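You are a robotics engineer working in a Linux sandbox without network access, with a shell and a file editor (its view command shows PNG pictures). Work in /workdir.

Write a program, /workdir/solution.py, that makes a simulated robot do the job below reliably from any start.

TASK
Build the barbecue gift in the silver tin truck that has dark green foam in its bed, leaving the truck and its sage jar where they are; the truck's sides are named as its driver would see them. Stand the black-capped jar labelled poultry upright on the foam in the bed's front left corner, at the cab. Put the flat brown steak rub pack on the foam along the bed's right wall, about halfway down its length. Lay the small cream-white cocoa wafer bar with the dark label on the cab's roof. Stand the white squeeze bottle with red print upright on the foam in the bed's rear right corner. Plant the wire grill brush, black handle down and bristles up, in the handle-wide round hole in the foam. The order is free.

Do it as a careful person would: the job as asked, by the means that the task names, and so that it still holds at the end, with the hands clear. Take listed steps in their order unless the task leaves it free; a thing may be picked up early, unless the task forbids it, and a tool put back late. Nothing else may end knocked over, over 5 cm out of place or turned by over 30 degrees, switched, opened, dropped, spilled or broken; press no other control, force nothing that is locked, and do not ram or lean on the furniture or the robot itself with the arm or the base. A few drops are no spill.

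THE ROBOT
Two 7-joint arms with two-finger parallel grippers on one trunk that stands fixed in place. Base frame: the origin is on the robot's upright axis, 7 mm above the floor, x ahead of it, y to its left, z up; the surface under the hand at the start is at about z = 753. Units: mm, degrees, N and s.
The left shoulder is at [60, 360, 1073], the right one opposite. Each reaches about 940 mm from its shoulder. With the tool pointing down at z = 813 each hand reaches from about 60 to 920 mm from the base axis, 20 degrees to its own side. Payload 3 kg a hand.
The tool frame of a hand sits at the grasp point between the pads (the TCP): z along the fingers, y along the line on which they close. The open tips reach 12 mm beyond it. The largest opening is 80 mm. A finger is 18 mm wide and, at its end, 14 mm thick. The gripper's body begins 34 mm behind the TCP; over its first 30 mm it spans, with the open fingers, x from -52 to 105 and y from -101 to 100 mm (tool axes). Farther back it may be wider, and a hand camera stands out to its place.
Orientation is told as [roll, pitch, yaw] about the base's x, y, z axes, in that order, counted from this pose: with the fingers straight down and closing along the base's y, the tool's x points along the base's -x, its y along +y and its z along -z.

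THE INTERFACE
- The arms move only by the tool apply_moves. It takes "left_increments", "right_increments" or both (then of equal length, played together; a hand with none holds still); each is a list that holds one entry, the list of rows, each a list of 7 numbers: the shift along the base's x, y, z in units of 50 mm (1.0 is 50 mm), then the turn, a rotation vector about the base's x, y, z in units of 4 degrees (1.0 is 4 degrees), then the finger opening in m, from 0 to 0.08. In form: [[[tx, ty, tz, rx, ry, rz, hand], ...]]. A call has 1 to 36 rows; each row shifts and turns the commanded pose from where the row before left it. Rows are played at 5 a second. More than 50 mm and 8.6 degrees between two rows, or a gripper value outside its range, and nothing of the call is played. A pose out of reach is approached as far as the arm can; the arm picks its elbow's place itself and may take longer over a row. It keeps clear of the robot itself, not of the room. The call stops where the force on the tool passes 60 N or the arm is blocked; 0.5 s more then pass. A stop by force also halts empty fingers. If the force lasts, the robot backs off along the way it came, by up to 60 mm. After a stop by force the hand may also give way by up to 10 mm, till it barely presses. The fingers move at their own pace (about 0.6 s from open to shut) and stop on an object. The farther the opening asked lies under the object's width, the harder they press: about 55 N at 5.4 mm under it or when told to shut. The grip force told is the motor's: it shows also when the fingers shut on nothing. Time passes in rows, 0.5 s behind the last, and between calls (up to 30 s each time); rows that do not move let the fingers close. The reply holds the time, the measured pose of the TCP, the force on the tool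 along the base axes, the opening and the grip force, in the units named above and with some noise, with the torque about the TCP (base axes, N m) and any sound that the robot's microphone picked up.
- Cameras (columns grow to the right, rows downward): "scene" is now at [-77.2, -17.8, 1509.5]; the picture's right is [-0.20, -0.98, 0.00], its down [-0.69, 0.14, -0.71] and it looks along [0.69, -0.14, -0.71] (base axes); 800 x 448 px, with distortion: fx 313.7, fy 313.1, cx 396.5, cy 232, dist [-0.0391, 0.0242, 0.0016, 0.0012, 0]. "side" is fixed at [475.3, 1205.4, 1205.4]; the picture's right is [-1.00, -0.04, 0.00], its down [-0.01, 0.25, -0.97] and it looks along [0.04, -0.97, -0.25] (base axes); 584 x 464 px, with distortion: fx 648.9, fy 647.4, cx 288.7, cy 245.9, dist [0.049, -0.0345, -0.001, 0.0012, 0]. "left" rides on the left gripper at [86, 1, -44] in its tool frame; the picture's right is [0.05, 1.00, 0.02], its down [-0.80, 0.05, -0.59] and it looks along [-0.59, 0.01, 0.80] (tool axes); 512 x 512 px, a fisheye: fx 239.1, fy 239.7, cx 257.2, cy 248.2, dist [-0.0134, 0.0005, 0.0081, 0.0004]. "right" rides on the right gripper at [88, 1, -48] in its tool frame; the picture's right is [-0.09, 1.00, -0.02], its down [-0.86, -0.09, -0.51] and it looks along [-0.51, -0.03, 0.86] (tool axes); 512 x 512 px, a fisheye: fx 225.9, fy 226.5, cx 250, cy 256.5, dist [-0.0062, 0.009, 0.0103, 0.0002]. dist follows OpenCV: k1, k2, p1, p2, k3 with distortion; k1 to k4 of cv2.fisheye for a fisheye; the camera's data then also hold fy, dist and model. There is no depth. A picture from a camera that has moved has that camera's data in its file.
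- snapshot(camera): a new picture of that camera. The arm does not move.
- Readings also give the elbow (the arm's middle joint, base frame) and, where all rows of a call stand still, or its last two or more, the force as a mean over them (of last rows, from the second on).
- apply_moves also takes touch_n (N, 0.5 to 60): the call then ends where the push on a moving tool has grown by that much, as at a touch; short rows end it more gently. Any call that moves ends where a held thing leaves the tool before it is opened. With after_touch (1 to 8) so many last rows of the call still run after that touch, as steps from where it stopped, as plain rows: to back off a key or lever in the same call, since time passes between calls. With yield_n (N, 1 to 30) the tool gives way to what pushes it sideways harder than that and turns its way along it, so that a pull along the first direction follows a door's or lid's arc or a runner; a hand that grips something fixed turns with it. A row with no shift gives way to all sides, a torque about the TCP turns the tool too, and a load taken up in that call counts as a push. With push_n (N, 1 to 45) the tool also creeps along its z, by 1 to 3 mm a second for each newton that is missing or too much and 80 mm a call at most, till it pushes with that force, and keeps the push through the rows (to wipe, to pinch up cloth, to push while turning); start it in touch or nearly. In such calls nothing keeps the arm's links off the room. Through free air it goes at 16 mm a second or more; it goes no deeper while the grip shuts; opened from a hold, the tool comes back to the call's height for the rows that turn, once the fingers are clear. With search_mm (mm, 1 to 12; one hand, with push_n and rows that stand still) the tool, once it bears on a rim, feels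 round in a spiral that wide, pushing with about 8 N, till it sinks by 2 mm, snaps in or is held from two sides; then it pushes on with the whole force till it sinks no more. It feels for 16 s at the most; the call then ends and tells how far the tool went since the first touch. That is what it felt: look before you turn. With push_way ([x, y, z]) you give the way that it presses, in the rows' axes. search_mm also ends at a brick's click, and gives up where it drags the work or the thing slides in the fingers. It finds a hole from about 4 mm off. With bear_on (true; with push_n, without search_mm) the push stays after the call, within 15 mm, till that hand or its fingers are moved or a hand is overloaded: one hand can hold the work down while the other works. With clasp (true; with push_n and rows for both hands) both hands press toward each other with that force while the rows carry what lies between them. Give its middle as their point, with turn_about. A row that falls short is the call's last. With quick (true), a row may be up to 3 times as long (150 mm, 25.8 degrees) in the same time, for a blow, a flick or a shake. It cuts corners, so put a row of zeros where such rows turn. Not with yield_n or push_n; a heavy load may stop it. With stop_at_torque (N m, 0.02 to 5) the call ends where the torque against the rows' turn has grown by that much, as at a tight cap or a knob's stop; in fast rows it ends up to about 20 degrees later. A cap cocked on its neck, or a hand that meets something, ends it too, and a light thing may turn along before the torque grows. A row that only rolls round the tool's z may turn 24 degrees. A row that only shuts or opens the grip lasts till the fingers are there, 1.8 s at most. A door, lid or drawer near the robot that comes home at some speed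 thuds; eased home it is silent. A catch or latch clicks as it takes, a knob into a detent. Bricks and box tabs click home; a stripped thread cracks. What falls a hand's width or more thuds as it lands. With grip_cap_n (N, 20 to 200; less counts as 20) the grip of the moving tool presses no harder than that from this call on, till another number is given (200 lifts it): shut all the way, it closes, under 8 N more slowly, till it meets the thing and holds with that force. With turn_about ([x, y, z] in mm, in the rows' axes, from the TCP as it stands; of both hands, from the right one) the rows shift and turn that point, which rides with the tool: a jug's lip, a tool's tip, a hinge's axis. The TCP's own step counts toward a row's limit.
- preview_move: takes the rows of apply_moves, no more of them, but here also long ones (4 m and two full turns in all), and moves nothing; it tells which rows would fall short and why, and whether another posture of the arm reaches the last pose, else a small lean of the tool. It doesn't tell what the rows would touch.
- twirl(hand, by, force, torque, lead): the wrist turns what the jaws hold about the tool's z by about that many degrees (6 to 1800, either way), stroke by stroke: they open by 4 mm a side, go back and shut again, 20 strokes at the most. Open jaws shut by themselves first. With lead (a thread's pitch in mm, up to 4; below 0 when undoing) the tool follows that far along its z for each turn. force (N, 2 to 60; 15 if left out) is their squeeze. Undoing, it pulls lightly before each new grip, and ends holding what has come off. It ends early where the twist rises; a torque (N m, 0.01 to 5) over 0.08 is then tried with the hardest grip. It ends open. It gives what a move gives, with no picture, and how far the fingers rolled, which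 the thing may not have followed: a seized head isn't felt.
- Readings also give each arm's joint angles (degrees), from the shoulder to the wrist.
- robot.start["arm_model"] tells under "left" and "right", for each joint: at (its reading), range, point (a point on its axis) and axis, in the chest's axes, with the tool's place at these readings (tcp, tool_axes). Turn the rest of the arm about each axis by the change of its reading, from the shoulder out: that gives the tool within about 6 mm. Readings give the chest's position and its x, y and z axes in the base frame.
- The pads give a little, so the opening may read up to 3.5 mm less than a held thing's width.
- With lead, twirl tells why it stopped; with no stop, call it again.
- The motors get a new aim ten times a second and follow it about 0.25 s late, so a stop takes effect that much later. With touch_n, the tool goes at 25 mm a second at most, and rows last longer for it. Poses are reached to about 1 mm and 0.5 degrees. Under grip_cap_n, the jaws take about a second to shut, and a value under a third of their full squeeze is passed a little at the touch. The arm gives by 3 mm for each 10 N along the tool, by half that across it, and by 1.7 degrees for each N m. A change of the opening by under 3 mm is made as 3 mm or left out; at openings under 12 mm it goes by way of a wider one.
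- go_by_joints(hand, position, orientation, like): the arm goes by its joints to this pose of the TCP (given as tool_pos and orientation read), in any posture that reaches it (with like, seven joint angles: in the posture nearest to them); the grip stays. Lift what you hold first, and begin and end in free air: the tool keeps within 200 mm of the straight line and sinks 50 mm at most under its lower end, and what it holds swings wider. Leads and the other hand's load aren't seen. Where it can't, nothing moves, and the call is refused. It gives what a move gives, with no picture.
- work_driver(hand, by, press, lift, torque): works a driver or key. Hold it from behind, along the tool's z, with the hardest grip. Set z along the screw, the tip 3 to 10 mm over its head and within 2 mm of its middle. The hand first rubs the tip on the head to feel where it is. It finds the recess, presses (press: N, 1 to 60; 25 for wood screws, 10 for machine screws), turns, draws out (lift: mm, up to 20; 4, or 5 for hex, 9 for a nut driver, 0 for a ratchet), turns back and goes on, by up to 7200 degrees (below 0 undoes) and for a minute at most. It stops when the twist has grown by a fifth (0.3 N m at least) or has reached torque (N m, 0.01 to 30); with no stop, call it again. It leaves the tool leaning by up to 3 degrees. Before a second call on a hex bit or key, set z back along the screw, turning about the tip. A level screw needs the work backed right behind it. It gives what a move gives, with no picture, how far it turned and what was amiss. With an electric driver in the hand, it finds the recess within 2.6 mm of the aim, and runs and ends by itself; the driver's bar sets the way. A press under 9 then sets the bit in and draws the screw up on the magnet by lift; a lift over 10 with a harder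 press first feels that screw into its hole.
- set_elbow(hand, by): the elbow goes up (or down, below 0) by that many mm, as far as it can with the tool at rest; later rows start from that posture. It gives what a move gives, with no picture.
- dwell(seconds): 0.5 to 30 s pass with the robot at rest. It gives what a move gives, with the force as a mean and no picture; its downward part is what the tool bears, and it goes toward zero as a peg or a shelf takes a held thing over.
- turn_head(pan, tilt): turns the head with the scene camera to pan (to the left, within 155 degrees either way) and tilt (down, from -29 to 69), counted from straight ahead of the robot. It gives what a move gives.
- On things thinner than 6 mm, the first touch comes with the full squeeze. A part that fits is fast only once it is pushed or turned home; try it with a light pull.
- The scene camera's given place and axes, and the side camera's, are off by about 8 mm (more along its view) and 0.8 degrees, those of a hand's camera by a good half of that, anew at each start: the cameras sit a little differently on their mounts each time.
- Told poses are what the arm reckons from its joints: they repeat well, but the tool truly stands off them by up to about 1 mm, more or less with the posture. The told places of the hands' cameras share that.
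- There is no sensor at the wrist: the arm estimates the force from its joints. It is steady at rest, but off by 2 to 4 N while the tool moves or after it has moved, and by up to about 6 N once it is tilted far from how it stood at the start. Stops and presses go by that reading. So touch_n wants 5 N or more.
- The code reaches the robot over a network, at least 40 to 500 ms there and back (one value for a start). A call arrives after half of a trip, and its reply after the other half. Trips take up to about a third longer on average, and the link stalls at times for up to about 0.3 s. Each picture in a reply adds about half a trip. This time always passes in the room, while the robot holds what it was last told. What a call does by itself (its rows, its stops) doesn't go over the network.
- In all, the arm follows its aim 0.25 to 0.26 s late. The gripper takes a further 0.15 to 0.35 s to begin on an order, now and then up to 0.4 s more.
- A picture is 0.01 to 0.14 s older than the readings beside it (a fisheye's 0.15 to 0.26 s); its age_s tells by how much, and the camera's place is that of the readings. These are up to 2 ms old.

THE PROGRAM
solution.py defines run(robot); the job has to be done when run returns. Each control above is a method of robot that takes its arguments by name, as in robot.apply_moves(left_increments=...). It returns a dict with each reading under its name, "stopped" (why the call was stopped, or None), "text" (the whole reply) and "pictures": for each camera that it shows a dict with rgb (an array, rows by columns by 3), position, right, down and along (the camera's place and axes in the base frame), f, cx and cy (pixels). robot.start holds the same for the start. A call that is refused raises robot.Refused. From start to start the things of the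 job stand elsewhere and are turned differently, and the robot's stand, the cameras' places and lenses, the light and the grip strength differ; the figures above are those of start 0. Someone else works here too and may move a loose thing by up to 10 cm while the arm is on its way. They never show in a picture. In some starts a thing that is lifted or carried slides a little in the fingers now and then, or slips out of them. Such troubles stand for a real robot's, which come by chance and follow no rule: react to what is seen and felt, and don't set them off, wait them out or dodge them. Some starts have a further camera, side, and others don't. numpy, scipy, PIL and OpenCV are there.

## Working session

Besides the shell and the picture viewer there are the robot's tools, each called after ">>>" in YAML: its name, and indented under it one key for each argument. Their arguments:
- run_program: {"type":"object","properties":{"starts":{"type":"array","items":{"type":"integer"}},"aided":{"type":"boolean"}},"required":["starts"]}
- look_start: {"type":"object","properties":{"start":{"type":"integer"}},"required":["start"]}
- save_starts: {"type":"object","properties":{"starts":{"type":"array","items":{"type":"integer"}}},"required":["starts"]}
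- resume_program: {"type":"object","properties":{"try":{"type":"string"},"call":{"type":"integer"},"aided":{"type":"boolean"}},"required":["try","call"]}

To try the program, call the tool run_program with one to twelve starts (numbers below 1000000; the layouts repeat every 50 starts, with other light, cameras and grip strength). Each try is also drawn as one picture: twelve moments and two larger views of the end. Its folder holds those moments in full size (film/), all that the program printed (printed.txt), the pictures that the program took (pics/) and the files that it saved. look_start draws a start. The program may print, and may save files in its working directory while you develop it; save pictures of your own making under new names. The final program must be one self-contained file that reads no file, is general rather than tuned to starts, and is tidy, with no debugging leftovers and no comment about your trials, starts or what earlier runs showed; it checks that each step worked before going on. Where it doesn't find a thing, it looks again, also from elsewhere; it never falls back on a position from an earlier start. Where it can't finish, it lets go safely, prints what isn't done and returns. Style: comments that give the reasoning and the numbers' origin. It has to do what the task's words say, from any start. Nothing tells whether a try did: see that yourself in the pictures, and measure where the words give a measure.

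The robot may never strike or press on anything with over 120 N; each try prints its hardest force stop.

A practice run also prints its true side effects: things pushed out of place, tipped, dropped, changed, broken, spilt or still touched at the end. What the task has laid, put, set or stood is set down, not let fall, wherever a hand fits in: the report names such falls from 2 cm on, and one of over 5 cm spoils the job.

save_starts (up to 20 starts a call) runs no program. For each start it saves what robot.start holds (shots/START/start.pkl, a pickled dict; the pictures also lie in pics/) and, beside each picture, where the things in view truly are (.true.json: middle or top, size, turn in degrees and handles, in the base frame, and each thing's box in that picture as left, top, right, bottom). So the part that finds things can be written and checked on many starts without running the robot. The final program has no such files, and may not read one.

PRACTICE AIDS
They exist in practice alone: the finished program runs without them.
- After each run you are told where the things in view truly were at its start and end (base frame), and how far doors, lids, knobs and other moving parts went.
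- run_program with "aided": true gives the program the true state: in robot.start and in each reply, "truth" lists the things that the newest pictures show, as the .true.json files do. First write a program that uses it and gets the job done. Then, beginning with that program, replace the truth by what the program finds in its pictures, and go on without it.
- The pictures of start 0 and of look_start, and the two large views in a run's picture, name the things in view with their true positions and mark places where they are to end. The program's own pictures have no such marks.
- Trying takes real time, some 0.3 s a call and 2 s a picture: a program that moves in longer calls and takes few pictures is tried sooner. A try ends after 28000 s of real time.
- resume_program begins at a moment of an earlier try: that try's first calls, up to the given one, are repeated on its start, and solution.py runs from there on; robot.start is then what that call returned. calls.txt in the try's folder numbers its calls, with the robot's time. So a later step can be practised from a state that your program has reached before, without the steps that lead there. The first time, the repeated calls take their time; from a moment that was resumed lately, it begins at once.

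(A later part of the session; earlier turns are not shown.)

```bash
cd /workdir && cat src/f_job.py
```

```text
from e_plan import *
# ----------------------------------------------------------------------------------------------
# The job
# ----------------------------------------------------------------------------------------------

TABLE = 760         # about the height that the task gives; the truck's fit tells it exactly
OVERHEAD = 280      # the hands' height over the table while they look for things

HANDY = (480, 60)   # a place on the table where both arms work with ease
EASY = 14           # a move that costs less keeps every joint well inside its range

# Hand poses (x, y, heading, tilt) from which the cameras see all the table in reach, each part of
# it from several sides.
ROUND_OF_LOOKS = {"right": [(500, -130, 110, 10), (680, -330, -20, 0), (510, -480, -90, 10)],
                  "left": [(700, 200, 170, 5), (660, -20, 90, 25), (420, 60, 20, 30), (500, 480, 10, 25)]}
OUT_OF_THE_WAY = {"right": (480, -740, -100, 10), "left": ROUND_OF_LOOKS["left"][-1]}

# Where to try the brush, whose rounded end finds the hole from some 1.5 mm off.
PECKS = np.vstack([np.zeros(3), circle(2.3, 0, 6), circle(4.4, 0, 11)])
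TRIES = 7           # for each thing


class Job:
    def __init__(self, robot):
        self.robot = robot
        readings = dict(robot.start)
        self.left, self.right = self.arms = [Arm(robot, side, readings) for side in ("left", "right")]
        self.truck, self.jar, self.is_jar_chosen = Truck(), Jar(), False
        # The low things first: the tall ones would be in the hand's way.
        self.gifts = [Bar(), Pack(), self.jar, Bottle(), Brush()]
        self.planner = Planner(self.arms, [self.truck, *self.gifts], TABLE)
        self.views = [arm.view(robot.start) for arm in self.arms]

    # --- Getting about -------------------------------------------------------------------------

    def go(self, arm, tool, like=None, insist=False):
        """Brings the hand to a pose through free air; tells whether there was a way."""
        knots = self.planner.route(arm, tool, like, insist)
        for knot in knots or []:
            arm.swing(knot)
        return knots is not None

    def must_go(self, arm, tool, like=None):
        if not self.go(arm, tool, like, insist=True):
            raise Setback("no clear way for the arm")

    def overhead(self, x, y, towards, tilt):
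        return pose(leaning(towards, tilt), (x, y, self.planner.table + OVERHEAD))

    def park(self, arm):
        tool = self.overhead(*OUT_OF_THE_WAY[arm.side])
        if apart(arm.tool, tool)[0] > 25:
            self.must_go(arm, tool)

    def make_way(self, arm):
        self.park(self.right if arm is self.left else self.left)

    def nearest_arm(self, place):
        """The left one does what it can reach with ease, since it is the nearer to the truck."""
        return self.left if np.linalg.norm((place - self.left.chain.shoulder)[:2]) < 760 or place[1] > -100 \
            else self.right

    # --- Looking -------------------------------------------------------------------------------

    def look_at(self, arm, place, headings, count, height, short):
        """Pictures of a place from the first `count` headings that the arm can get to."""
        views = []
        for towards in headings:
            # With this tilt the camera is 40 mm ahead of the fingers and looks straight down.
            tool = pose(leaning(towards, 38), (*place[:2], self.planner.table + height))
            if len(views) < count and self.go(arm, shifted(tool, turn("z", towards) @ [-short, 0, 0])):
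                views.append(arm.look())
        return views

    def look_round(self):
        views = []
        for arm in (self.right, self.left):
            self.make_way(arm)
            views += [arm.look() for spot in ROUND_OF_LOOKS[arm.side] if self.go(arm, self.overhead(*spot))]
        return views

    def look_into_truck(self, count):
        self.make_way(self.left)
        headings = heading(self.truck.pose[:3, 0]) + np.array([-130, -70, -20, -100, -160, -45])
        is_low = self.planner.clutter is not None and not any(g.placed for g in self.gifts[3:])
        return self.look_at(self.left, self.truck.place, headings, count, 200 if is_low else OVERHEAD - 15, 110)

    def sightings(self, thing, survey, rests, count=4):
        found = survey.sightings(thing, self.planner.known(thing), rests, count)
        if self.planner.clutter:        # whose stripes and print may mimic a thing
            found = [(merit * (1 - 0.25 * self.planner.clutter.share_under(apply(where, thing.skin()))), where)
                     for merit, where in found]
        return sorted((entry for entry in found if entry[0] > thing.least_merit), key=merit_of, reverse=True)

    def survey(self):
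        """Calibrates the cameras and finds the truck, the table's height and all that is on it."""
        planner = self.planner
        self.views += self.look_round()
        calibrate(self.views)
        found = self.sightings(self.truck, Survey(self.views, planner.table), self.truck.rests)
        if not found:
            raise Setback("no truck in sight")
        self.truck.pose = found[0][1]
        self.views += self.look_into_truck(3)
        calibrate(self.views)
        self.truck.pose = fit(self.truck, self.truck.pose, self.views, (5, 5, 5, 0, 0, 3))[0]
        planner.table = self.truck.pose[2, 3]
        survey = Survey(self.views, planner.table)
        jars = []
        for thing in self.gifts[::-1]:      # the tall things first: they hide the others
            found = self.sightings(thing, survey, thing.rests[:1], count=7)
            if isinstance(thing, Jar):
                jars = [Jar(where) for _, where in found]
                planner.things += jars
            elif found:
                thing.pose = found[0][1]
            else:
                thing.astray = True
        planner.clutter = Clutter(survey, planner.known())

    def choose_jar(self):
        """Reads the labels of the black-capped jars, the nearest first, till one says Poultry."""
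        jars = [jar for jar in self.planner.known() if isinstance(jar, Jar)]
        candidates = []
        for jar in sorted(jars, key=lambda jar: np.linalg.norm(jar.place - self.left.chain.shoulder)):
            reading = self.read_label(jar)
            if reading > 0.03:
                break
            if reading > -0.08:
                candidates.append(jar)
        else:
            if len(jars) < len(LABELS):     # one of them has been overlooked
                overlooked = Jar()
                self.search(overlooked)
                self.planner.things.append(overlooked)
                return self.choose_jar()
            if len(candidates) != 1:
                raise Setback("no jar reads Poultry")
            jar = candidates[0]             # its label can't be seen, but the others' say something else
        self.planner.things.remove(jar)
        self.jar.pose, self.is_jar_chosen = jar.pose, True

    def read_label(self, jar):
        arm = self.nearest_arm(jar.place)
        self.make_way(arm)
        views, reading = [], 0.0
        while len(views) < 3:
            bearing = label_bearing(jar, self.views + views)
            # With the fingers down before the jar, the camera looks at its label from between them.
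            tools = (pose(leaning(bearing + aside, 0), jar.pose[:3, 3] + turn("z", bearing + aside) @ [out, 0, up])
                     for out, up in ((50, 95), (35, 125), (40, 175)) for aside in (0, 20, -20))
            if not any(self.planner.hand_gap(tool[None], arm.opening)[0] > 12 and self.go(arm, tool) for tool in tools):
                break
            views.append(arm.look())
            self.follow(jar, views[-1:])
            reading = reads_poultry(jar, views[-1])
            seen_from = (views[-1].eye - jar.place) * [1, 1, 0]
            if angle_between(seen_from, turn("z", label_bearing(jar, self.views + views))[:, 0]) < 25:
                break
        return reading

    def follow(self, thing, views):
        """Refines a thing's pose by near pictures, and makes sure by the last that no one has moved it."""
        screens = self.planner.known(thing)
        merit, where = judge(thing, thing.pose, views, screens)
        for offset in np.vstack([circle(9, 0, 8), circle(20, 0, 14)]):
            rival = judge(thing, shifted(thing.pose, offset), views, screens)
            if rival[0] > merit + 0.06:
                merit, where = rival
        is_there = judge(thing, where, views[-1:], screens)[0] > 0.8 * thing.least_merit
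        if is_there and np.linalg.norm(apply(where, thing.middle) - thing.place) < 8:
            thing.pose = where
        else:
            thing.doubt()

    def search(self, thing):
        """Looks for a thing round its last place, then all over the table."""
        found = [] if thing.pose is None else self.search_near(thing, thing.place)
        if not found:
            far = self.sightings(thing, Survey(self.look_round(), self.planner.table), thing.rests, count=7)
            found = next(filter(None, (self.search_near(thing, apply(where, thing.middle)) for _, where in far[:3])), [])
        if not found:
            if thing is not self.truck:
                thing.pose, thing.astray = None, False
            raise Setback(f"the {thing.name} is nowhere to be seen")
        unmoved = thing.pose is not None and np.linalg.norm(apply(found[0][1], thing.middle) - thing.place) < 5
        thing.false_alarms = thing.false_alarms + 1 if unmoved else 0
        self.relocate(thing, found[0][1])

    def relocate(self, thing, where):
        for gift in self.gifts:
            if gift.placed and thing is self.truck:
                gift.pose = where @ inverse(thing.pose) @ gift.pose
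        thing.pose, thing.astray, thing.placed = where, False, False

    def search_near(self, thing, place):
        """Sightings round a place. One hand's camera may be dazzled where the other's is not."""
        for arm in sorted(self.arms, key=lambda arm: arm is not self.nearest_arm(place)):
            self.make_way(arm)
            headings = heading(place - arm.chain.shoulder) + np.array([-80, 0, 80, -40, 40, 130, -130])
            views = self.look_at(arm, place, headings, 3, OVERHEAD - 15, 150)
            found = views and self.sightings(thing, Survey(views, self.planner.table, place, 260), thing.rests)
            if found:
                return found
        return []

    def truck_in(self, views):
        """The truck's pose by pictures that show enough of it: 100 pixels of its lines."""
        truck, screens = self.truck, self.planner.known(self.truck)
        if sum(edges_near(view, truck, truck.pose, 2, screens, False)[4].sum() for view in views) < 100:
            return truck.pose
        where, edged = fit(truck, truck.pose, views, (8, 8, 0, 0, 0, 3), screens, reaches=(9, 7, 5, 3, 2, 2))
        if edged < 0.62:        # chance puts an edge under half of them
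            truck.doubt()
            return truck.pose
        return where

    def inspect(self):
        """Takes the truck's pose anew, since it rolls at a light touch, and checks what has been put in it."""
        views = self.look_into_truck(2)
        self.relocate(self.truck, self.truck_in(views))
        for thing in self.gifts:
            if thing.placed and not thing.confirmed:
                screens = self.planner.known(thing)
                # Half of a thing's outline stands out from the truck; where it is missing, a third seems to.
                thing.confirmed = fit(thing, thing.pose, views, (4, 4, 0, 2, 2, 5), screens, on_table=False)[1] > 0.44
                fallen_out = not thing.confirmed and self.search_near(thing, thing.place)
                if fallen_out and self.truck.distance(apply(fallen_out[0][1], thing.middle)) > 5:
                    self.relocate(thing, fallen_out[0][1])
        self.truck.touched = False

    # --- Handling ------------------------------------------------------------------------------

    def plan(self, thing):
        """The next move: into the truck if one grip does it, else one on the table that makes it possible."""
        planner, goal = self.planner, self.truck.pose @ thing.goal
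        self.make_way(self.left)
        direct = self.if_reachable(planner.transfer(self.left, thing, thing.pose, goal))
        if thing.has_fallen:
            # What has fallen over may come up askew, so it is stood on the table first, where it rights itself.
            direct = direct._replace(cost=np.inf)
        if direct.cost < EASY:
            return direct
        self.park(self.left)
        handy, limit = np.array([*HANDY, planner.table]), min(direct.cost - 3, 2 * EASY)
        for move in self.table_moves(thing, planner.stages(thing, handy, thing.rests), limit):
            if planner.transfer(self.left, thing, move.give.where, goal).cost < limit:
                return move
        if direct.take:
            return direct
        for other in sorted(set(planner.known(thing)) & set(self.gifts), key=lambda g: g.distance(thing.place)):
            if not other.placed and other.distance(thing.place) < 160:      # it may be in the hand's way
                stages = (stage for stage in planner.stages(other, handy, other.rests)
                          if np.linalg.norm(apply(stage, other.skin()) - thing.place, axis=1).min() > 170)
                for move in self.table_moves(other, stages, limit):
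                    return move
        raise Setback("no grip reaches it")

    def if_reachable(self, move):
        if move.take and self.planner.route(move.arm, move.take.clear, move.take.posture) is None:
            return move._replace(cost=np.inf, take=None)
        return move

    def table_moves(self, thing, stages, limit):
        for stage in stages:
            moves = [self.planner.transfer(arm, thing, thing.pose, stage) for arm in self.arms]
            yield from (move for move in sorted(moves, key=merit_of)
                        if move.cost < limit and self.if_reachable(move).take)

    def pick_up(self, arm, thing, take):
        arm.fingers(thing.gape)
        planned, views = thing.pose, []
        back = thing.step_back * unit(take.tool[:3, 2] * [-1, -1, 0])
        if any(self.go(arm, shifted(take.clear, way + 100 * UP), take.posture) for way in (back, back + 90 * UP, 0)):
            views.append(arm.look())
            self.follow(thing, views)
        self.must_go(arm, take.clear, take.posture)
        self.follow(thing, views + [arm.look()])
        change = thing.pose @ inverse(planned)
        tool = change @ take.tool
        arm.slide(change @ take.clear)
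        thing.astray = True
        arm.feel(tool)
        # Beside a fallen jar or bottle the tips may come down on something flat, and still be deep enough.
        if apart(arm.tool, tool)[0] < (10 if thing.is_round and thing.has_fallen else 4):
            arm.fingers(0, grip_cap_n=thing.squeeze)
        if not arm.grips(thing):
            arm.fingers(thing.gape)
            arm.slide(change @ take.clear)
            raise Setback("the fingers missed it")
        hold = inverse(arm.tool) @ change @ take.where
        hold[1, 3] = 0      # the fingers have pushed it to their middle
        arm.held, arm.hold = thing, hold
        arm.slide(shifted(arm.tool, 45 * UP), pace=10)

    def bring_to_truck(self, arm, give):
        """Carries the thing low over the table to the last bare spot before the truck; tells whether it could."""
        planner = self.planner
        near = give.where[:3, 3] + 100 * unit((arm.tool - give.tool)[:3, 3])
        tools = (shifted(give.tool, spot + 50 * UP - give.where[:3, 3])
                 for spot in planner.free_spots(arm.held, near, 40, 30))
        roomy = (tool for tool in tools if planner.load_gap(arm, tool[None])[0] > 30)
        return any(self.go(arm, tool, give.posture) for tool in itertools.islice(roomy, 6))

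    def straighten(self, arm, give):
        """Measures how the brush has turned in the fingers while it was level, and allows for that.

        The other things hang under the fingers, and so can only slide straight down.
        """
        arm.hold_view = self.look_past_load(arm)
        merit, hold = fit_in_hand(arm.held, arm.hold, arm.hold_view)
        if merit > 0.5:
            arm.hold = hold
        gives = self.planner.gives(arm, arm.held, give.where, inverse(arm.hold))
        if not gives:
            raise Setback("as the brush sits in the fingers, the hand doesn't fit in")
        return min(gives, key=lambda station: station.cost + np.abs(station.posture - arm.posture).sum() / 100)

    def look_past_load(self, arm):
        """A picture from the loaded hand, by which it makes sure that no one has moved the truck."""
        view = arm.look()
        arm.held.pose = arm.tool @ arm.hold
        if apart(self.truck_in([view]), self.truck.pose)[0] > 4:
            self.truck.doubt()
        return view

    def lower(self, arm, tool, recess=0, most_slide=SLIDE):
        """Brings the held thing down till it is felt to stand; tells whether it does."""
        hover, floor = shifted(tool, (recess + SLIDE) * UP), tool[2, 3] - 10
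        if arm.hold_has_changed() or arm.feel(hover) and arm.feel(hover):       # one touch may be the force's drift
            return False
        # 6 N is the least that the arm feels for sure; it takes more to slip over the hole's edge.
        pecks, force = (PECKS, 12) if recess > SLIDE else (PECKS[:1], 6)
        for peck in pecks:
            arm.settle(shifted(hover, peck))
            for _ in range(2):      # an early touch is made sure of
                if arm.tool[2, 3] > tool[2, 3] + 3 and not arm.feel(at_height(arm.tool, floor), force, pace=1.5):
                    return False
            height = arm.tool[2, 3] - tool[2, 3]
            if height < most_slide + recess / 6:
                return True
            hover = shifted(tool, (height + 6) * UP)
            arm.slide(shifted(arm.tool, 6 * UP))
            if arm.hold_has_changed():
                break
        return False

    def put_down(self, arm, give):
        thing, in_truck = arm.held, self.planner.in_truck(give.where)
        if in_truck and self.bring_to_truck(arm, give) and isinstance(thing, Brush):
            give = self.straighten(arm, give)
        self.must_go(arm, give.above, give.posture)
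        if in_truck:
            self.look_past_load(arm)
            self.truck.touched = True
        if not self.lower(arm, give.tool, *(thing.recess, thing.most_slide) * in_truck):
            arm.slide(give.above)
            raise Setback("it didn't come to stand")
        thing.pose, thing.placed, thing.astray = give.where, in_truck, False
        arm.fingers(thing.width + thing.play)
        arm.slide(shifted(arm.tool, (give.clear - give.tool)[:3, 3]), pace=10)

    def carry_out(self, move):
        arm = move.arm
        self.pick_up(arm, move.thing, move.take)
        try:
            self.put_down(arm, move.give)
        except Setback:
            if arm.held and arm.grips(arm.held):        # back it goes, so that the hand is free to look
                self.put_down(arm, move.take)
            raise

    def advance(self, thing):
        """Makes one move that brings the thing into the truck or nearer to that."""
        is_first = self.planner.clutter is None
        if is_first:
            self.survey()
        for other in self.planner.things:
            if other.astray:
                self.search(other)
        if not self.is_jar_chosen and (is_first or thing is self.jar):
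            self.choose_jar()
        if thing.pose is None:
            self.search(thing)
        self.carry_out(self.plan(thing))

    def let_go(self, arm):
        """Empties a hand after a setback, and draws it back from where the thing has come down."""
        thing, arm.held, table = arm.held, None, self.planner.table
        arm.call("dwell", seconds=1)
        if arm.opening > 2.5:       # the fingers still have some part of it
            arm.feel(at_height(arm.tool, table + 15), force=8, pace=3)
        thing.pose = arm.tool @ arm.hold
        thing.pose[2, 3] -= apply(thing.pose, thing.skin())[:, 2].min() - table
        arm.fingers(thing.gape)
        ways = np.array([shifted(arm.tool, 60 * unit(k * UP - arm.tool[:3, 2])) for k in (0, 0.5)] + [arm.tool])
        arm.feel(ways[self.planner.hand_gap(ways, arm.opening).argmax()])

    def attempt(self, step, *arguments):
        try:
            step(*arguments)
        except (Setback, self.robot.Refused) as setback:
            print(f"Setback: {setback}")
            for arm in self.arms:
                if arm.held:
                    self.attempt(self.let_go, arm)

    def run(self):
        for thing in self.gifts:
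            for _ in range(TRIES):
                if not thing.placed:
                    self.attempt(self.advance, thing)
                for _ in range(3):
                    if self.truck.astray:
                        self.attempt(self.search, self.truck)
                    if self.truck.touched:
                        self.attempt(self.inspect)
        for arm in self.arms:
            self.attempt(self.park, arm)
        for thing in self.gifts:
            if not thing.placed:
                print(f"Not done: the {thing.name} is not in the truck.")
            elif not thing.confirmed:
                print(f"Not certain: the {thing.name} was put in its place, but the pictures don't show it there.")


def run(robot):
    Job(robot).run()
```

```bash
cd /workdir && cat src/e_plan.py src/d_arm.py
```

```text
from d_arm import *
# ----------------------------------------------------------------------------------------------
# Planning
# ----------------------------------------------------------------------------------------------

TALLEST = 220       # the bottle
# The most that each joint turns in one move: little enough for go_by_joints to stay on a straight line.
STRIDE = np.array([45, 35, 45, 45, 60, 50, 100])


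def lamp_gap(points):
    """The distance to the corner of the room behind the right shoulder, where a ring lamp stands.

    The ring leans towards the table. The arms stay before a plane of that slant, and away from the
    pole, with some 150 mm to spare for how the robot stands.
    """
    ring = (points - [-190, -390, 1405]) @ [0.44, 0.58, -0.68]
    return np.minimum(ring, Box((-900, 130), (-1500, -720), (0, 2500)).distance(points))


class Station:
    """A tool pose at which a thing is taken or let go, with the ways in and out."""

    def __init__(self, where, tool, clear, above):
        self.where = where      # the thing's pose, spun to suit the grip
        self.tool = tool
        self.clear = clear      # where the empty hand comes from or goes to
        self.above = above      # where the loaded hand comes from or goes to
        self.cost = 0.0
        self.posture = None     # at `above`


Move = collections.namedtuple("Move", "cost arm thing take give")


class Planner:
    """Knows what stands where, and finds grips, postures and paths that keep clear of it."""

    def __init__(self, arms, things, table):
        self.arms, self.things, self.table = arms, things, table
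        self.clutter = None

    def known(self, *but):
        return [thing for thing in self.things if thing.pose is not None and thing not in but]

    def in_truck(self, where):
        return self.things[0].distance(where[:3, 3]) < 10

    def gaps(self, points, without=None):
        """The distance from points to the nearest thing other than `without`."""
        if self.clutter is None:        # nothing is known yet
            return points[..., 2] - self.table - TALLEST
        return np.min([obstacle.distance(points) for obstacle in [self.clutter, *self.known(without)]], 0)

    def hand_gap(self, tools, opening, without=None):
        points, radii = hand_balls(opening)
        points = carried(tools, points)
        over_table = points[..., 2] - self.table
        over_table[:, :16] += 20        # only the fingers may come down to the table
        return (np.minimum(self.gaps(points, without), over_table) - radii).min(1)

    def arm_gap(self, arm, postures):
        """How far the arm's links keep from the things, the room and the rest of the robot."""
        centres, radii = arm.chain.balls(postures)
        gaps = self.gaps(centres, arm.held), centres[..., 2] - self.table, lamp_gap(centres)
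        gap = (np.min(gaps, 0) - radii).min(1)
        # The hand as three spheres, against the other arm and both arms' columns.
        hand, hand_radii = np.array([[30, 0, -60], [0, 0, -120], [0, 0, -220]]), [95, 100, 70]
        centres = np.hstack([centres[:, 4:], carried(arm.chain.forward(postures)[0], hand)])
        radii = np.r_[radii[4:], hand_radii]
        for other in self.arms:
            column = Cylinder(60, (0, other.chain.shoulder[2] + 40), other.chain.shoulder[:2])
            gap = np.minimum(gap, (column.distance(centres) - radii).min(1))
            if other is not arm:
                theirs, sizes = other.chain.balls(other.posture[None])
                theirs, sizes = np.vstack([theirs[0], apply(other.tool, hand)]), np.r_[sizes, hand_radii]
                between = np.linalg.norm(centres[:, :, None] - theirs, axis=-1) - sizes
                gap = np.minimum(gap, (between.min(2) - radii).min(1))
        return gap

    def load_gap(self, arm, tools):
        """How far the hand and what it holds keep from the table and the other things."""
        gap = self.hand_gap(tools, arm.opening, arm.held)
        if arm.held:
            points = carried(tools, apply(arm.hold, arm.held.skin()))
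            gap = np.minimum(gap, np.minimum(self.gaps(points, arm.held), points[..., 2] - self.table).min(1))
        return gap

    def whole_gap(self, arm, postures):
        # The links' spheres have 20 mm of room in them already.
        return np.minimum(self.arm_gap(arm, postures) + 20, self.load_gap(arm, arm.chain.forward(postures)[0]))

    def postures_at(self, arm, tool, like=None):
        """The clear postures for a tool pose, the easiest to get to first; or only the one near `like`."""
        seeds = np.vstack([arm.posture, arm.chain.seeds(tool)]) if like is None else [like]
        postures, arrived = arm.chain.solve(tool, seeds)
        postures = postures[arrived & (self.whole_gap(arm, postures) > 0) & (self.arm_gap(arm, postures) > 5)]
        return postures[np.argsort(arm.chain.strain(postures) + np.abs(postures - arm.posture).sum(1) / 150)]

    def paths(self, arm, start, target):
        """Ways between two postures: the joints' straight line, then raised and bent ones.

        A load goes round what is in its way rather than over it, so that it would not fall far.
        """
        shares = np.linspace(0, 1, max(5, int((np.abs(target - start) / STRIDE).max()) + 3))
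        line = straight = start + shares[:, None] * (target - start)
        tools = arm.chain.forward(line)[0]
        lowest = carried(tools, apply(arm.hold, arm.held.skin()) if arm.held else np.zeros((1, 3)))[..., 2].min(1)
        if not arm.held or lowest.max() < lowest[[0, -1]].max() + 25:
            yield [start, target]
        first, last = tools[[0, -1], :3, 3]
        overhang, aside = tools[:, 2, 3] - lowest, unit(np.cross(last - first, UP))
        bends = [(0, 0.5), *itertools.product((-60, 60, -120, 120, -190, 190, -270, 270), (0.25, 0.5, 0.75))]
        shapes = itertools.product((0, 25, 50, 85, 130, 190, 260, 330), bends)
        bend_cost = 0.2 if arm.held else 3
        for rise, (bend, peak) in sorted(shapes, key=lambda shape: shape[0] + bend_cost * abs(shape[1][0])):
            tools[:, :3, 3] = first + np.outer(shares, last - first)
            tools[:, :3, 3] += np.outer(np.interp(shares, [0, peak, 1], [0, bend, 0]), aside)
            level = min(lowest[[0, -1]].min() + rise, self.table + TALLEST + 180 - overhang.max())
            tools[:, 2, 3] = overhang + np.maximum(np.interp(shares, [0, 1], lowest[[0, -1]]), level)
            if self.load_gap(arm, tools[1:-1]).min() > 10:
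                line = arm.chain.solve(tools, straight, 30)[0]
                yield [start, *line, target]

    def detours(self, arm, start, target, knots_along):
        """Ways found at random: from each end, clear steps are added on till two of them can be joined."""
        random, trees = np.random.default_rng(0), ([[start]], [[target]])
        for k in range(600):
            grown, other = trees[k % 2], trees[1 - k % 2]
            way = grown[random.integers(len(grown))]
            new = np.clip(way[-1] + 0.3 * STRIDE * random.normal(size=7), arm.chain.low + 8, arm.chain.high - 8)
            if knots_along([way[-1], new]):
                grown.append(way + [new])
                whole = grown[-1] + min(other, key=lambda rest: np.abs(rest[-1] - new).sum())[::-1]
                yield whole[::-1] if k % 2 else whole

    def path(self, arm, target, is_tight):
        """Postures that lead clear of everything to the target, or None."""
        def knots_along(corners):
            knots = corners[:1]
            for corner in corners[1:]:
                strides = (np.abs(corner - knots[-1]) / STRIDE).max()
                if strides > 0.005:
                    knots += list(np.linspace(knots[-1], corner, int(strides) + 2)[1:])
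            fine = np.vstack([np.linspace(a, b, 16) for a, b in zip(knots, knots[1:])] + corners[-1:])
            # Near an end that has less room than is wanted, most of what that end has will do.
            from_ends = np.linalg.norm(arm.chain.forward(fine)[0][:, None, :3, 3] - end_places, axis=2)
            need = np.minimum(room, (np.minimum(end_gaps, 0.75 * end_gaps) - 1 + 0.1 * from_ends).min(1))
            is_clear = all((self.whole_gap(arm, fine[::step]) >= need[::step]).all() for step in (6, 1))
            return knots[1:] if is_clear else None

        ends, room = np.array([arm.posture, target]), 18 if is_tight else 30
        end_gaps, end_places = self.whole_gap(arm, ends), arm.chain.forward(ends)[0][:, :3, 3]
        ways = itertools.chain(self.paths(arm, *ends), self.detours(arm, *ends, knots_along) if is_tight else [])
        return next((knots for knots in map(knots_along, ways) if knots is not None), None)

    def route(self, arm, tool, like=None, insist=False):
        """Postures that lead the hand to a pose, or None. If one insists, a tight or winding way will do."""
        postures = self.postures_at(arm, tool, like)[:5]
        paths = (self.path(arm, posture, is_tight) for is_tight in [False] + [True] * insist for posture in postures)
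        return next((knots for knots in paths if knots is not None), None)

    def stations(self, arm, thing, where, grip, opening, rise):
        """The ways for this arm to hold the thing at the pose `where` with this grip, the best first."""
        found = []
        for spin in thing.spins():
            tool = where @ spin @ grip
            if tool[2, 2] > 0.1:
                continue
            exits = []
            for way in (-tool[:3, 2], unit(0.5 * where[:3, 2] - tool[:3, 2])):
                steps = [shifted(tool, k * rise * UP) for k in (0.15, 0.3, 0.6, 1)]
                steps += [shifted(tool, k * way) for k in (0, 8, 20, 40, 60)]
                exits.append((self.hand_gap(np.array(steps), opening, thing).min() - len(exits), steps[-1]))
            gap, clear = max(exits, key=merit_of)
            if gap > 0.8:
                found.append((tool, clear, shifted(tool, rise * UP), where @ spin, 3 * max(0, 1 - gap / 18) ** 2))
        if not found:
            return []
        seeds = [arm.chain.seeds(entry[0]) for entry in found]
        owner = np.repeat(np.arange(len(found)), len(seeds[0]))
        postures = np.vstack(seeds)
        cost = np.array([entry[4] for entry in found], float)[owner]
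        for k in range(3):
            goals = np.array([entry[k] for entry in found])[owner]
            postures, good = arm.chain.solve(goals, postures, margin=6 if k else 10)
            good &= (self.arm_gap(arm, postures) > 12) & (postures[:, 3] > 34)
            cost += arm.chain.strain(postures) / 3
            owner, postures, cost = owner[good], postures[good], cost[good]
            if not len(owner):
                return []
        stations = []
        for k in np.argsort(cost)[:60]:
            stations.append(Station(found[owner[k]][3], *found[owner[k]][:3]))
            stations[-1].cost, stations[-1].posture = cost[k], postures[k]
        return stations

    def takes(self, arm, thing, source, grip):
        return self.stations(arm, thing, source, grip, thing.gape, 45)

    def gives(self, arm, thing, goal, grip):
        """Into the truck, a thing comes with its foot 20 mm over the cab's roof."""
        rise = max(30, self.table + ROOF + 20 - goal[2, 3]) if self.in_truck(goal) else 45
        return self.stations(arm, thing, goal, grip, thing.width + thing.play, rise)

    def transfer(self, arm, thing, source, goal):
        """The best move by which the arm brings the thing from one pose to another; its cost may be infinite."""
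        best = Move(np.inf, arm, thing, None, None)
        for rank, grip in enumerate(thing.grips):
            takes = self.takes(arm, thing, source, grip) if best.cost > 0.4 * rank + 1 else []
            for take, give in itertools.product(takes, self.gives(arm, thing, goal, grip) if takes else []):
                cost = 0.4 * rank + take.cost + 1.5 * give.cost + np.abs(take.posture - give.posture).sum() / 300
                if cost < best.cost:
                    best = Move(cost, arm, thing, take, give)
        return best

    def free_spots(self, thing, near, count, pitch):
        """Places on the bare table, away from the other things, the nearest first."""
        spots = self.clutter.ground[self.clutter.elbow_room > 40]
        spots = spots[np.min([other.distance(spots + 20 * UP) for other in self.known(thing)], 0) > 60]
        for _ in range(count):
            if len(spots):
                spot = spots[np.linalg.norm(spots - near, axis=1).argmin()]
                yield spot
                spots = spots[np.linalg.norm(spots - spot, axis=1) > pitch]

    def stages(self, thing, near, rests):
        """Poses in which the thing can be left on the table for a while."""
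        for rest in rests:
            rest = shifted(rest, apply(rest, thing.middle) * [-1, -1, 0])
            for spot in self.free_spots(thing, near, 16, 70):
                for yaw in (180, 90, -90, 0) if thing.has_heading(rest) else [0]:
                    stage = pose(turn("z", heading(spot - self.arms[0].chain.shoulder) + yaw), spot) @ rest
                    points = apply(stage, thing.skin())
                    if self.gaps(points, thing).min() > 25 and np.median(self.clutter.room_at(points)) > 30:
                        yield stage
from c_sight import *
# ----------------------------------------------------------------------------------------------
# Kinematics
# ----------------------------------------------------------------------------------------------

class Chain:
    """One arm's joints, from robot.start["arm_model"]. Works on many postures at once."""

    def __init__(self, start, side):
        model = start["arm_model"][side]
        chest = pose(np.array(start["chest axes"]).T, start["chest position"])
        self.home = np.array(model["at"])
        self.low, self.high = np.array(model["range"]).T
        self.points = apply(chest, model["point"])
        self.axes = unit(np.array(model["axis"]) @ chest[:3, :3].T)
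        self.tool = chest @ pose(np.array(model["tool_axes"]).T, model["tcp"])
        self.shoulder = self.points[1]
        self.sign = np.sign(self.axes[0, 2])        # the two arms count as mirror images

    def forward(self, postures):
        """The tool's pose, and a point and the direction of each joint's axis."""
        count = len(postures)
        frame = np.tile(np.eye(4), (count, 1, 1))
        points, axes = np.empty((count, 7, 3)), np.empty((count, 7, 3))
        for k, (point, axis) in enumerate(zip(self.points, self.axes)):
            points[:, k] = frame[:, :3, :3] @ point + frame[:, :3, 3]
            axes[:, k] = frame[:, :3, :3] @ axis
            angle = np.radians(postures[:, k] - self.home[k])[:, None, None]
            cross = np.cross(np.eye(3), axis)
            step = np.tile(np.eye(4), (count, 1, 1))
            step[:, :3, :3] += np.sin(angle) * cross + (1 - np.cos(angle)) * (cross @ cross)
            step[:, :3, 3] = point - step[:, :3, :3] @ point
            frame = frame @ step
        return frame @ self.tool, points, axes

    def solve(self, goals, seeds, rounds=60, margin=4.0):
        """Damped least squares from each seed. Gives the postures and which of them arrived."""
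        postures = np.array(seeds, float)
        for _ in range(rounds):
            tool, points, axes = self.forward(postures)
            # 200 mm, the hand's length, weighs as much as one radian.
            shift = (goals[..., :3, 3] - tool[:, :3, 3]) / 200
            twist = Rotation.from_matrix(goals[..., :3, :3] @ tool[:, :3, :3].transpose(0, 2, 1))
            error = np.hstack([shift, twist.as_rotvec()])
            size = np.linalg.norm(error, axis=1)
            if size.max() < 1e-3:
                break
            error *= np.minimum(1, 0.5 / (size + 1e-9))[:, None]
            effect = np.concatenate([np.cross(axes, tool[:, None, :3, 3] - points) / 200, axes], 2)
            for _ in range(2):      # the second pass leaves out the joints that are at a limit
                normal = effect.transpose(0, 2, 1) @ effect + 0.003 * np.eye(6)
                step = np.degrees((effect @ np.linalg.solve(normal, error[..., None]))[..., 0])
                free = (postures + step > self.low + margin) & (postures + step < self.high - margin)
                effect = effect * free[..., None]
            postures = np.clip(postures + step, self.low + margin, self.high - margin)
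        return postures, size < 4e-3

    def seeds(self, goal):
        """Postures to search from: the elbow up or to either side, the wrist every way round."""
        bearing = self.sign * heading(goal[:3, 3] - self.shoulder)
        seeds = np.array([[bearing + swing, 35, -swing, 115, wrist, 25, -45]
                          for swing in (-45, 0, 45) for wrist in (-130, -65, 0, 65, 130)], float)
        rest = self.forward(seeds)[0][:, :3, :3].transpose(0, 2, 1) @ goal[:3, :3]
        roll = np.degrees(np.arctan2(rest[:, 1, 0] - rest[:, 0, 1], rest[:, 0, 0] + rest[:, 1, 1]))
        seeds[:, 6] = np.clip(-45 + self.sign * roll, self.low[6] + 5, self.high[6] - 5)
        return seeds

    def strain(self, postures):
        """A cost that grows near a joint's limit, with a straight arm and with a sunken elbow."""
        slack = np.minimum(postures - self.low, self.high - postures)
        slack[:, 3] = np.minimum(slack[:, 3] + 10, postures[:, 3] - 30)     # straight at 27 degrees
        hinge = self.forward(postures)[2][:, 3]
        return (np.maximum(0, 1 - slack / 30) ** 2).sum(1) * 8 + 1.5 * hinge[:, 2] ** 2

    def balls(self, postures):
        """Spheres round the upper arm, the forearm and the wrist, whose motor stands out sideways."""
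        _, points, axes = self.forward(postures)
        shoulder, elbow, wrist = points[:, 1], points[:, 3], points[:, 5]
        centres = [shoulder + k * (elbow - shoulder) for k in (0.6, 1.0)]
        centres += [elbow + k * (wrist - elbow) for k in (0.25, 0.5, 0.75, 1.0)]
        centres += [wrist - 70 * axes[:, 5], wrist - 70 * axes[:, 5] + 0.25 * (elbow - wrist)]
        return np.stack(centres, 1), np.array([90, 110, 90, 80, 70, 60, 62, 55])


def hand_balls(opening):
    """Points and spheres on the hand, in the tool's frame.

    The fingers and the body's span are as specified; the body's taper, the box on its back and
    the camera on its stalk are measured in a picture of the hand.
    """
    gap = opening / 2
    balls = [(x, side * (gap + out), z, 0) for side in (-1, 1) for x in (-9, 9)
             for out, z in ((0, 12), (14, 12), (14, -8), (26, -24))]
    outline = [(0, -34)] + [(side * x, z) for side in (-1, 1)
                            for x, z in ((17, -35), (20, -47), (22, -63), (24, -85), (25, -108))]
    balls += [(x, y, z, 0) for x, z in outline for y in np.linspace(-101, 101, 15)]
    balls += [(0, y, z, 0) for y in (-101, 101) for z in (-55, -80, -105)]
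    balls += [(x, y, z, 0) for x in (-52, -35) for y in (-18, 0, 18) for z in (-45, -64, -83)]
    balls += [(92, 0, -66, 25), (65, 0, -82, 10), (42, 0, -92, 10), (0, 60, -130, 35), (0, -75, -122, 25)]
    balls += [(0, 0, z, 50) for z in (-140, -175, -210, -245)]
    balls = np.array(balls, float)
    return balls[:, :3], balls[:, 3]


def carried(tools, points):
    """Points of the tool's frame at each of several tool poses."""
    return points @ tools[:, :3, :3].transpose(0, 2, 1) + tools[:, None, :3, 3]


# ----------------------------------------------------------------------------------------------
# Driving an arm
# ----------------------------------------------------------------------------------------------

def rows_between(start, goal, pace):
    """A straight move as rows of a shift and a rotation vector: `pace` mm and 5 degrees at most."""
    shift = goal[:3, 3] - start[:3, 3]
    twist = Rotation.from_matrix(goal[:3, :3] @ start[:3, :3].T).as_rotvec(degrees=True)
    count = int(max(np.linalg.norm(shift) / pace, np.linalg.norm(twist) / 5)) + 1
    return [np.r_[shift, twist] / count] * count


class Arm:
    def __init__(self, robot, side, readings):
        self.robot, self.side, self.readings = robot, side, readings
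        self.chain = Chain(robot.start, side)
        self.mount = Mount()
        self.asked_opening = 80.0
        self.held = None        # the thing in the fingers ...
        self.hold = None        # ... its pose in the tool's frame ...
        self.hold_view = None   # ... and the picture in which that was measured, if it was

    def reading(self, name):
        return np.array(self.readings[f"{self.side}_{name}"], float)

    @property
    def tool(self):
        return pose(turn("xyz", self.reading("orientation")) @ TOOL_DOWN, self.reading("tool_pos"))

    @property
    def posture(self):
        return self.reading("joint angles")

    @property
    def opening(self):
        return float(self.reading("opening"))

    def grips(self, thing):
        """The pads give by up to 3.5 mm, and a hollow thing by as much again."""
        return -8 < self.opening - thing.width < 4 and self.reading("grasp_force") > 8

    def call(self, control, **arguments):
        reply = getattr(self.robot, control)(**arguments)
        self.readings.update(reply)
        if self.held and not self.grips(self.held):
            raise Setback(f"the {self.held.name} slipped out of the fingers")
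        return reply["stopped"]

    def play(self, rows, **options):
        """Plays rows in mm and degrees; tells why they were stopped, if they were."""
        rows = [[*map(float, row / np.array([50, 50, 50, 4, 4, 4])), self.asked_opening / 1000] for row in rows]
        for k in range(0, len(rows), 36):
            stopped = self.call("apply_moves", **{self.side + "_increments": [rows[k:k + 36]]}, **options)
            if stopped:
                return stopped
        return None

    def feel(self, goal, force=10, pace=5):
        """A slow straight move that ends at a touch; tells whether there was one."""
        pace = max(pace, apart(self.tool, goal)[0] / 35)    # one call, since each counts the force from its start
        return bool(self.play(rows_between(self.tool, goal, pace), touch_n=force)) or apart(self.tool, goal)[0] > 4

    def slide(self, goal, pace=12):
        """A straight move through free air."""
        stopped = self.play(rows_between(self.tool, goal, pace))
        if stopped:
            raise Setback(stopped)

    def settle(self, goal):
        """A move ends about 1 mm off its aim; further ones take that out."""
        for _ in range(4):
            self.slide(goal, 4)
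            if np.linalg.norm((self.tool - goal)[:2, 3]) < 0.35:
                return

    def swing(self, posture):
        """A move by the joints; where the robot refuses it, rows trace the same way of the tool."""
        tools = self.chain.forward(np.linspace(self.posture, posture, 9))[0]
        angles = Rotation.from_matrix(tools[-1, :3, :3] @ TOOL_DOWN).as_euler("xyz", degrees=True)
        try:
            stopped = self.call("go_by_joints", hand=self.side, position=tools[-1, :3, 3].tolist(),
                                orientation=angles.tolist(), like=posture.tolist())
        except self.robot.Refused:
            stopped = self.play([row for a, b in zip(tools, tools[1:]) for row in rows_between(a, b, 25)])
        if stopped:
            raise Setback(stopped)

    def fingers(self, opening, **options):
        self.held, self.hold_view, self.asked_opening = None, None, float(opening)
        self.play(np.zeros((3, 6)), **options)

    def view(self, reply):
        return View(reply["pictures"][self.side], self.tool, self.opening, self.mount)

    def look(self):
        self.call("dwell", seconds=0.5)     # a fisheye's picture is up to 0.26 s older than its pose
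        return self.view(self.robot.snapshot(camera=self.side))

    def hold_has_changed(self):
        return self.hold_view is not None and stem_shift(self.hold, self.hold_view, self.look()) > 0.5
```

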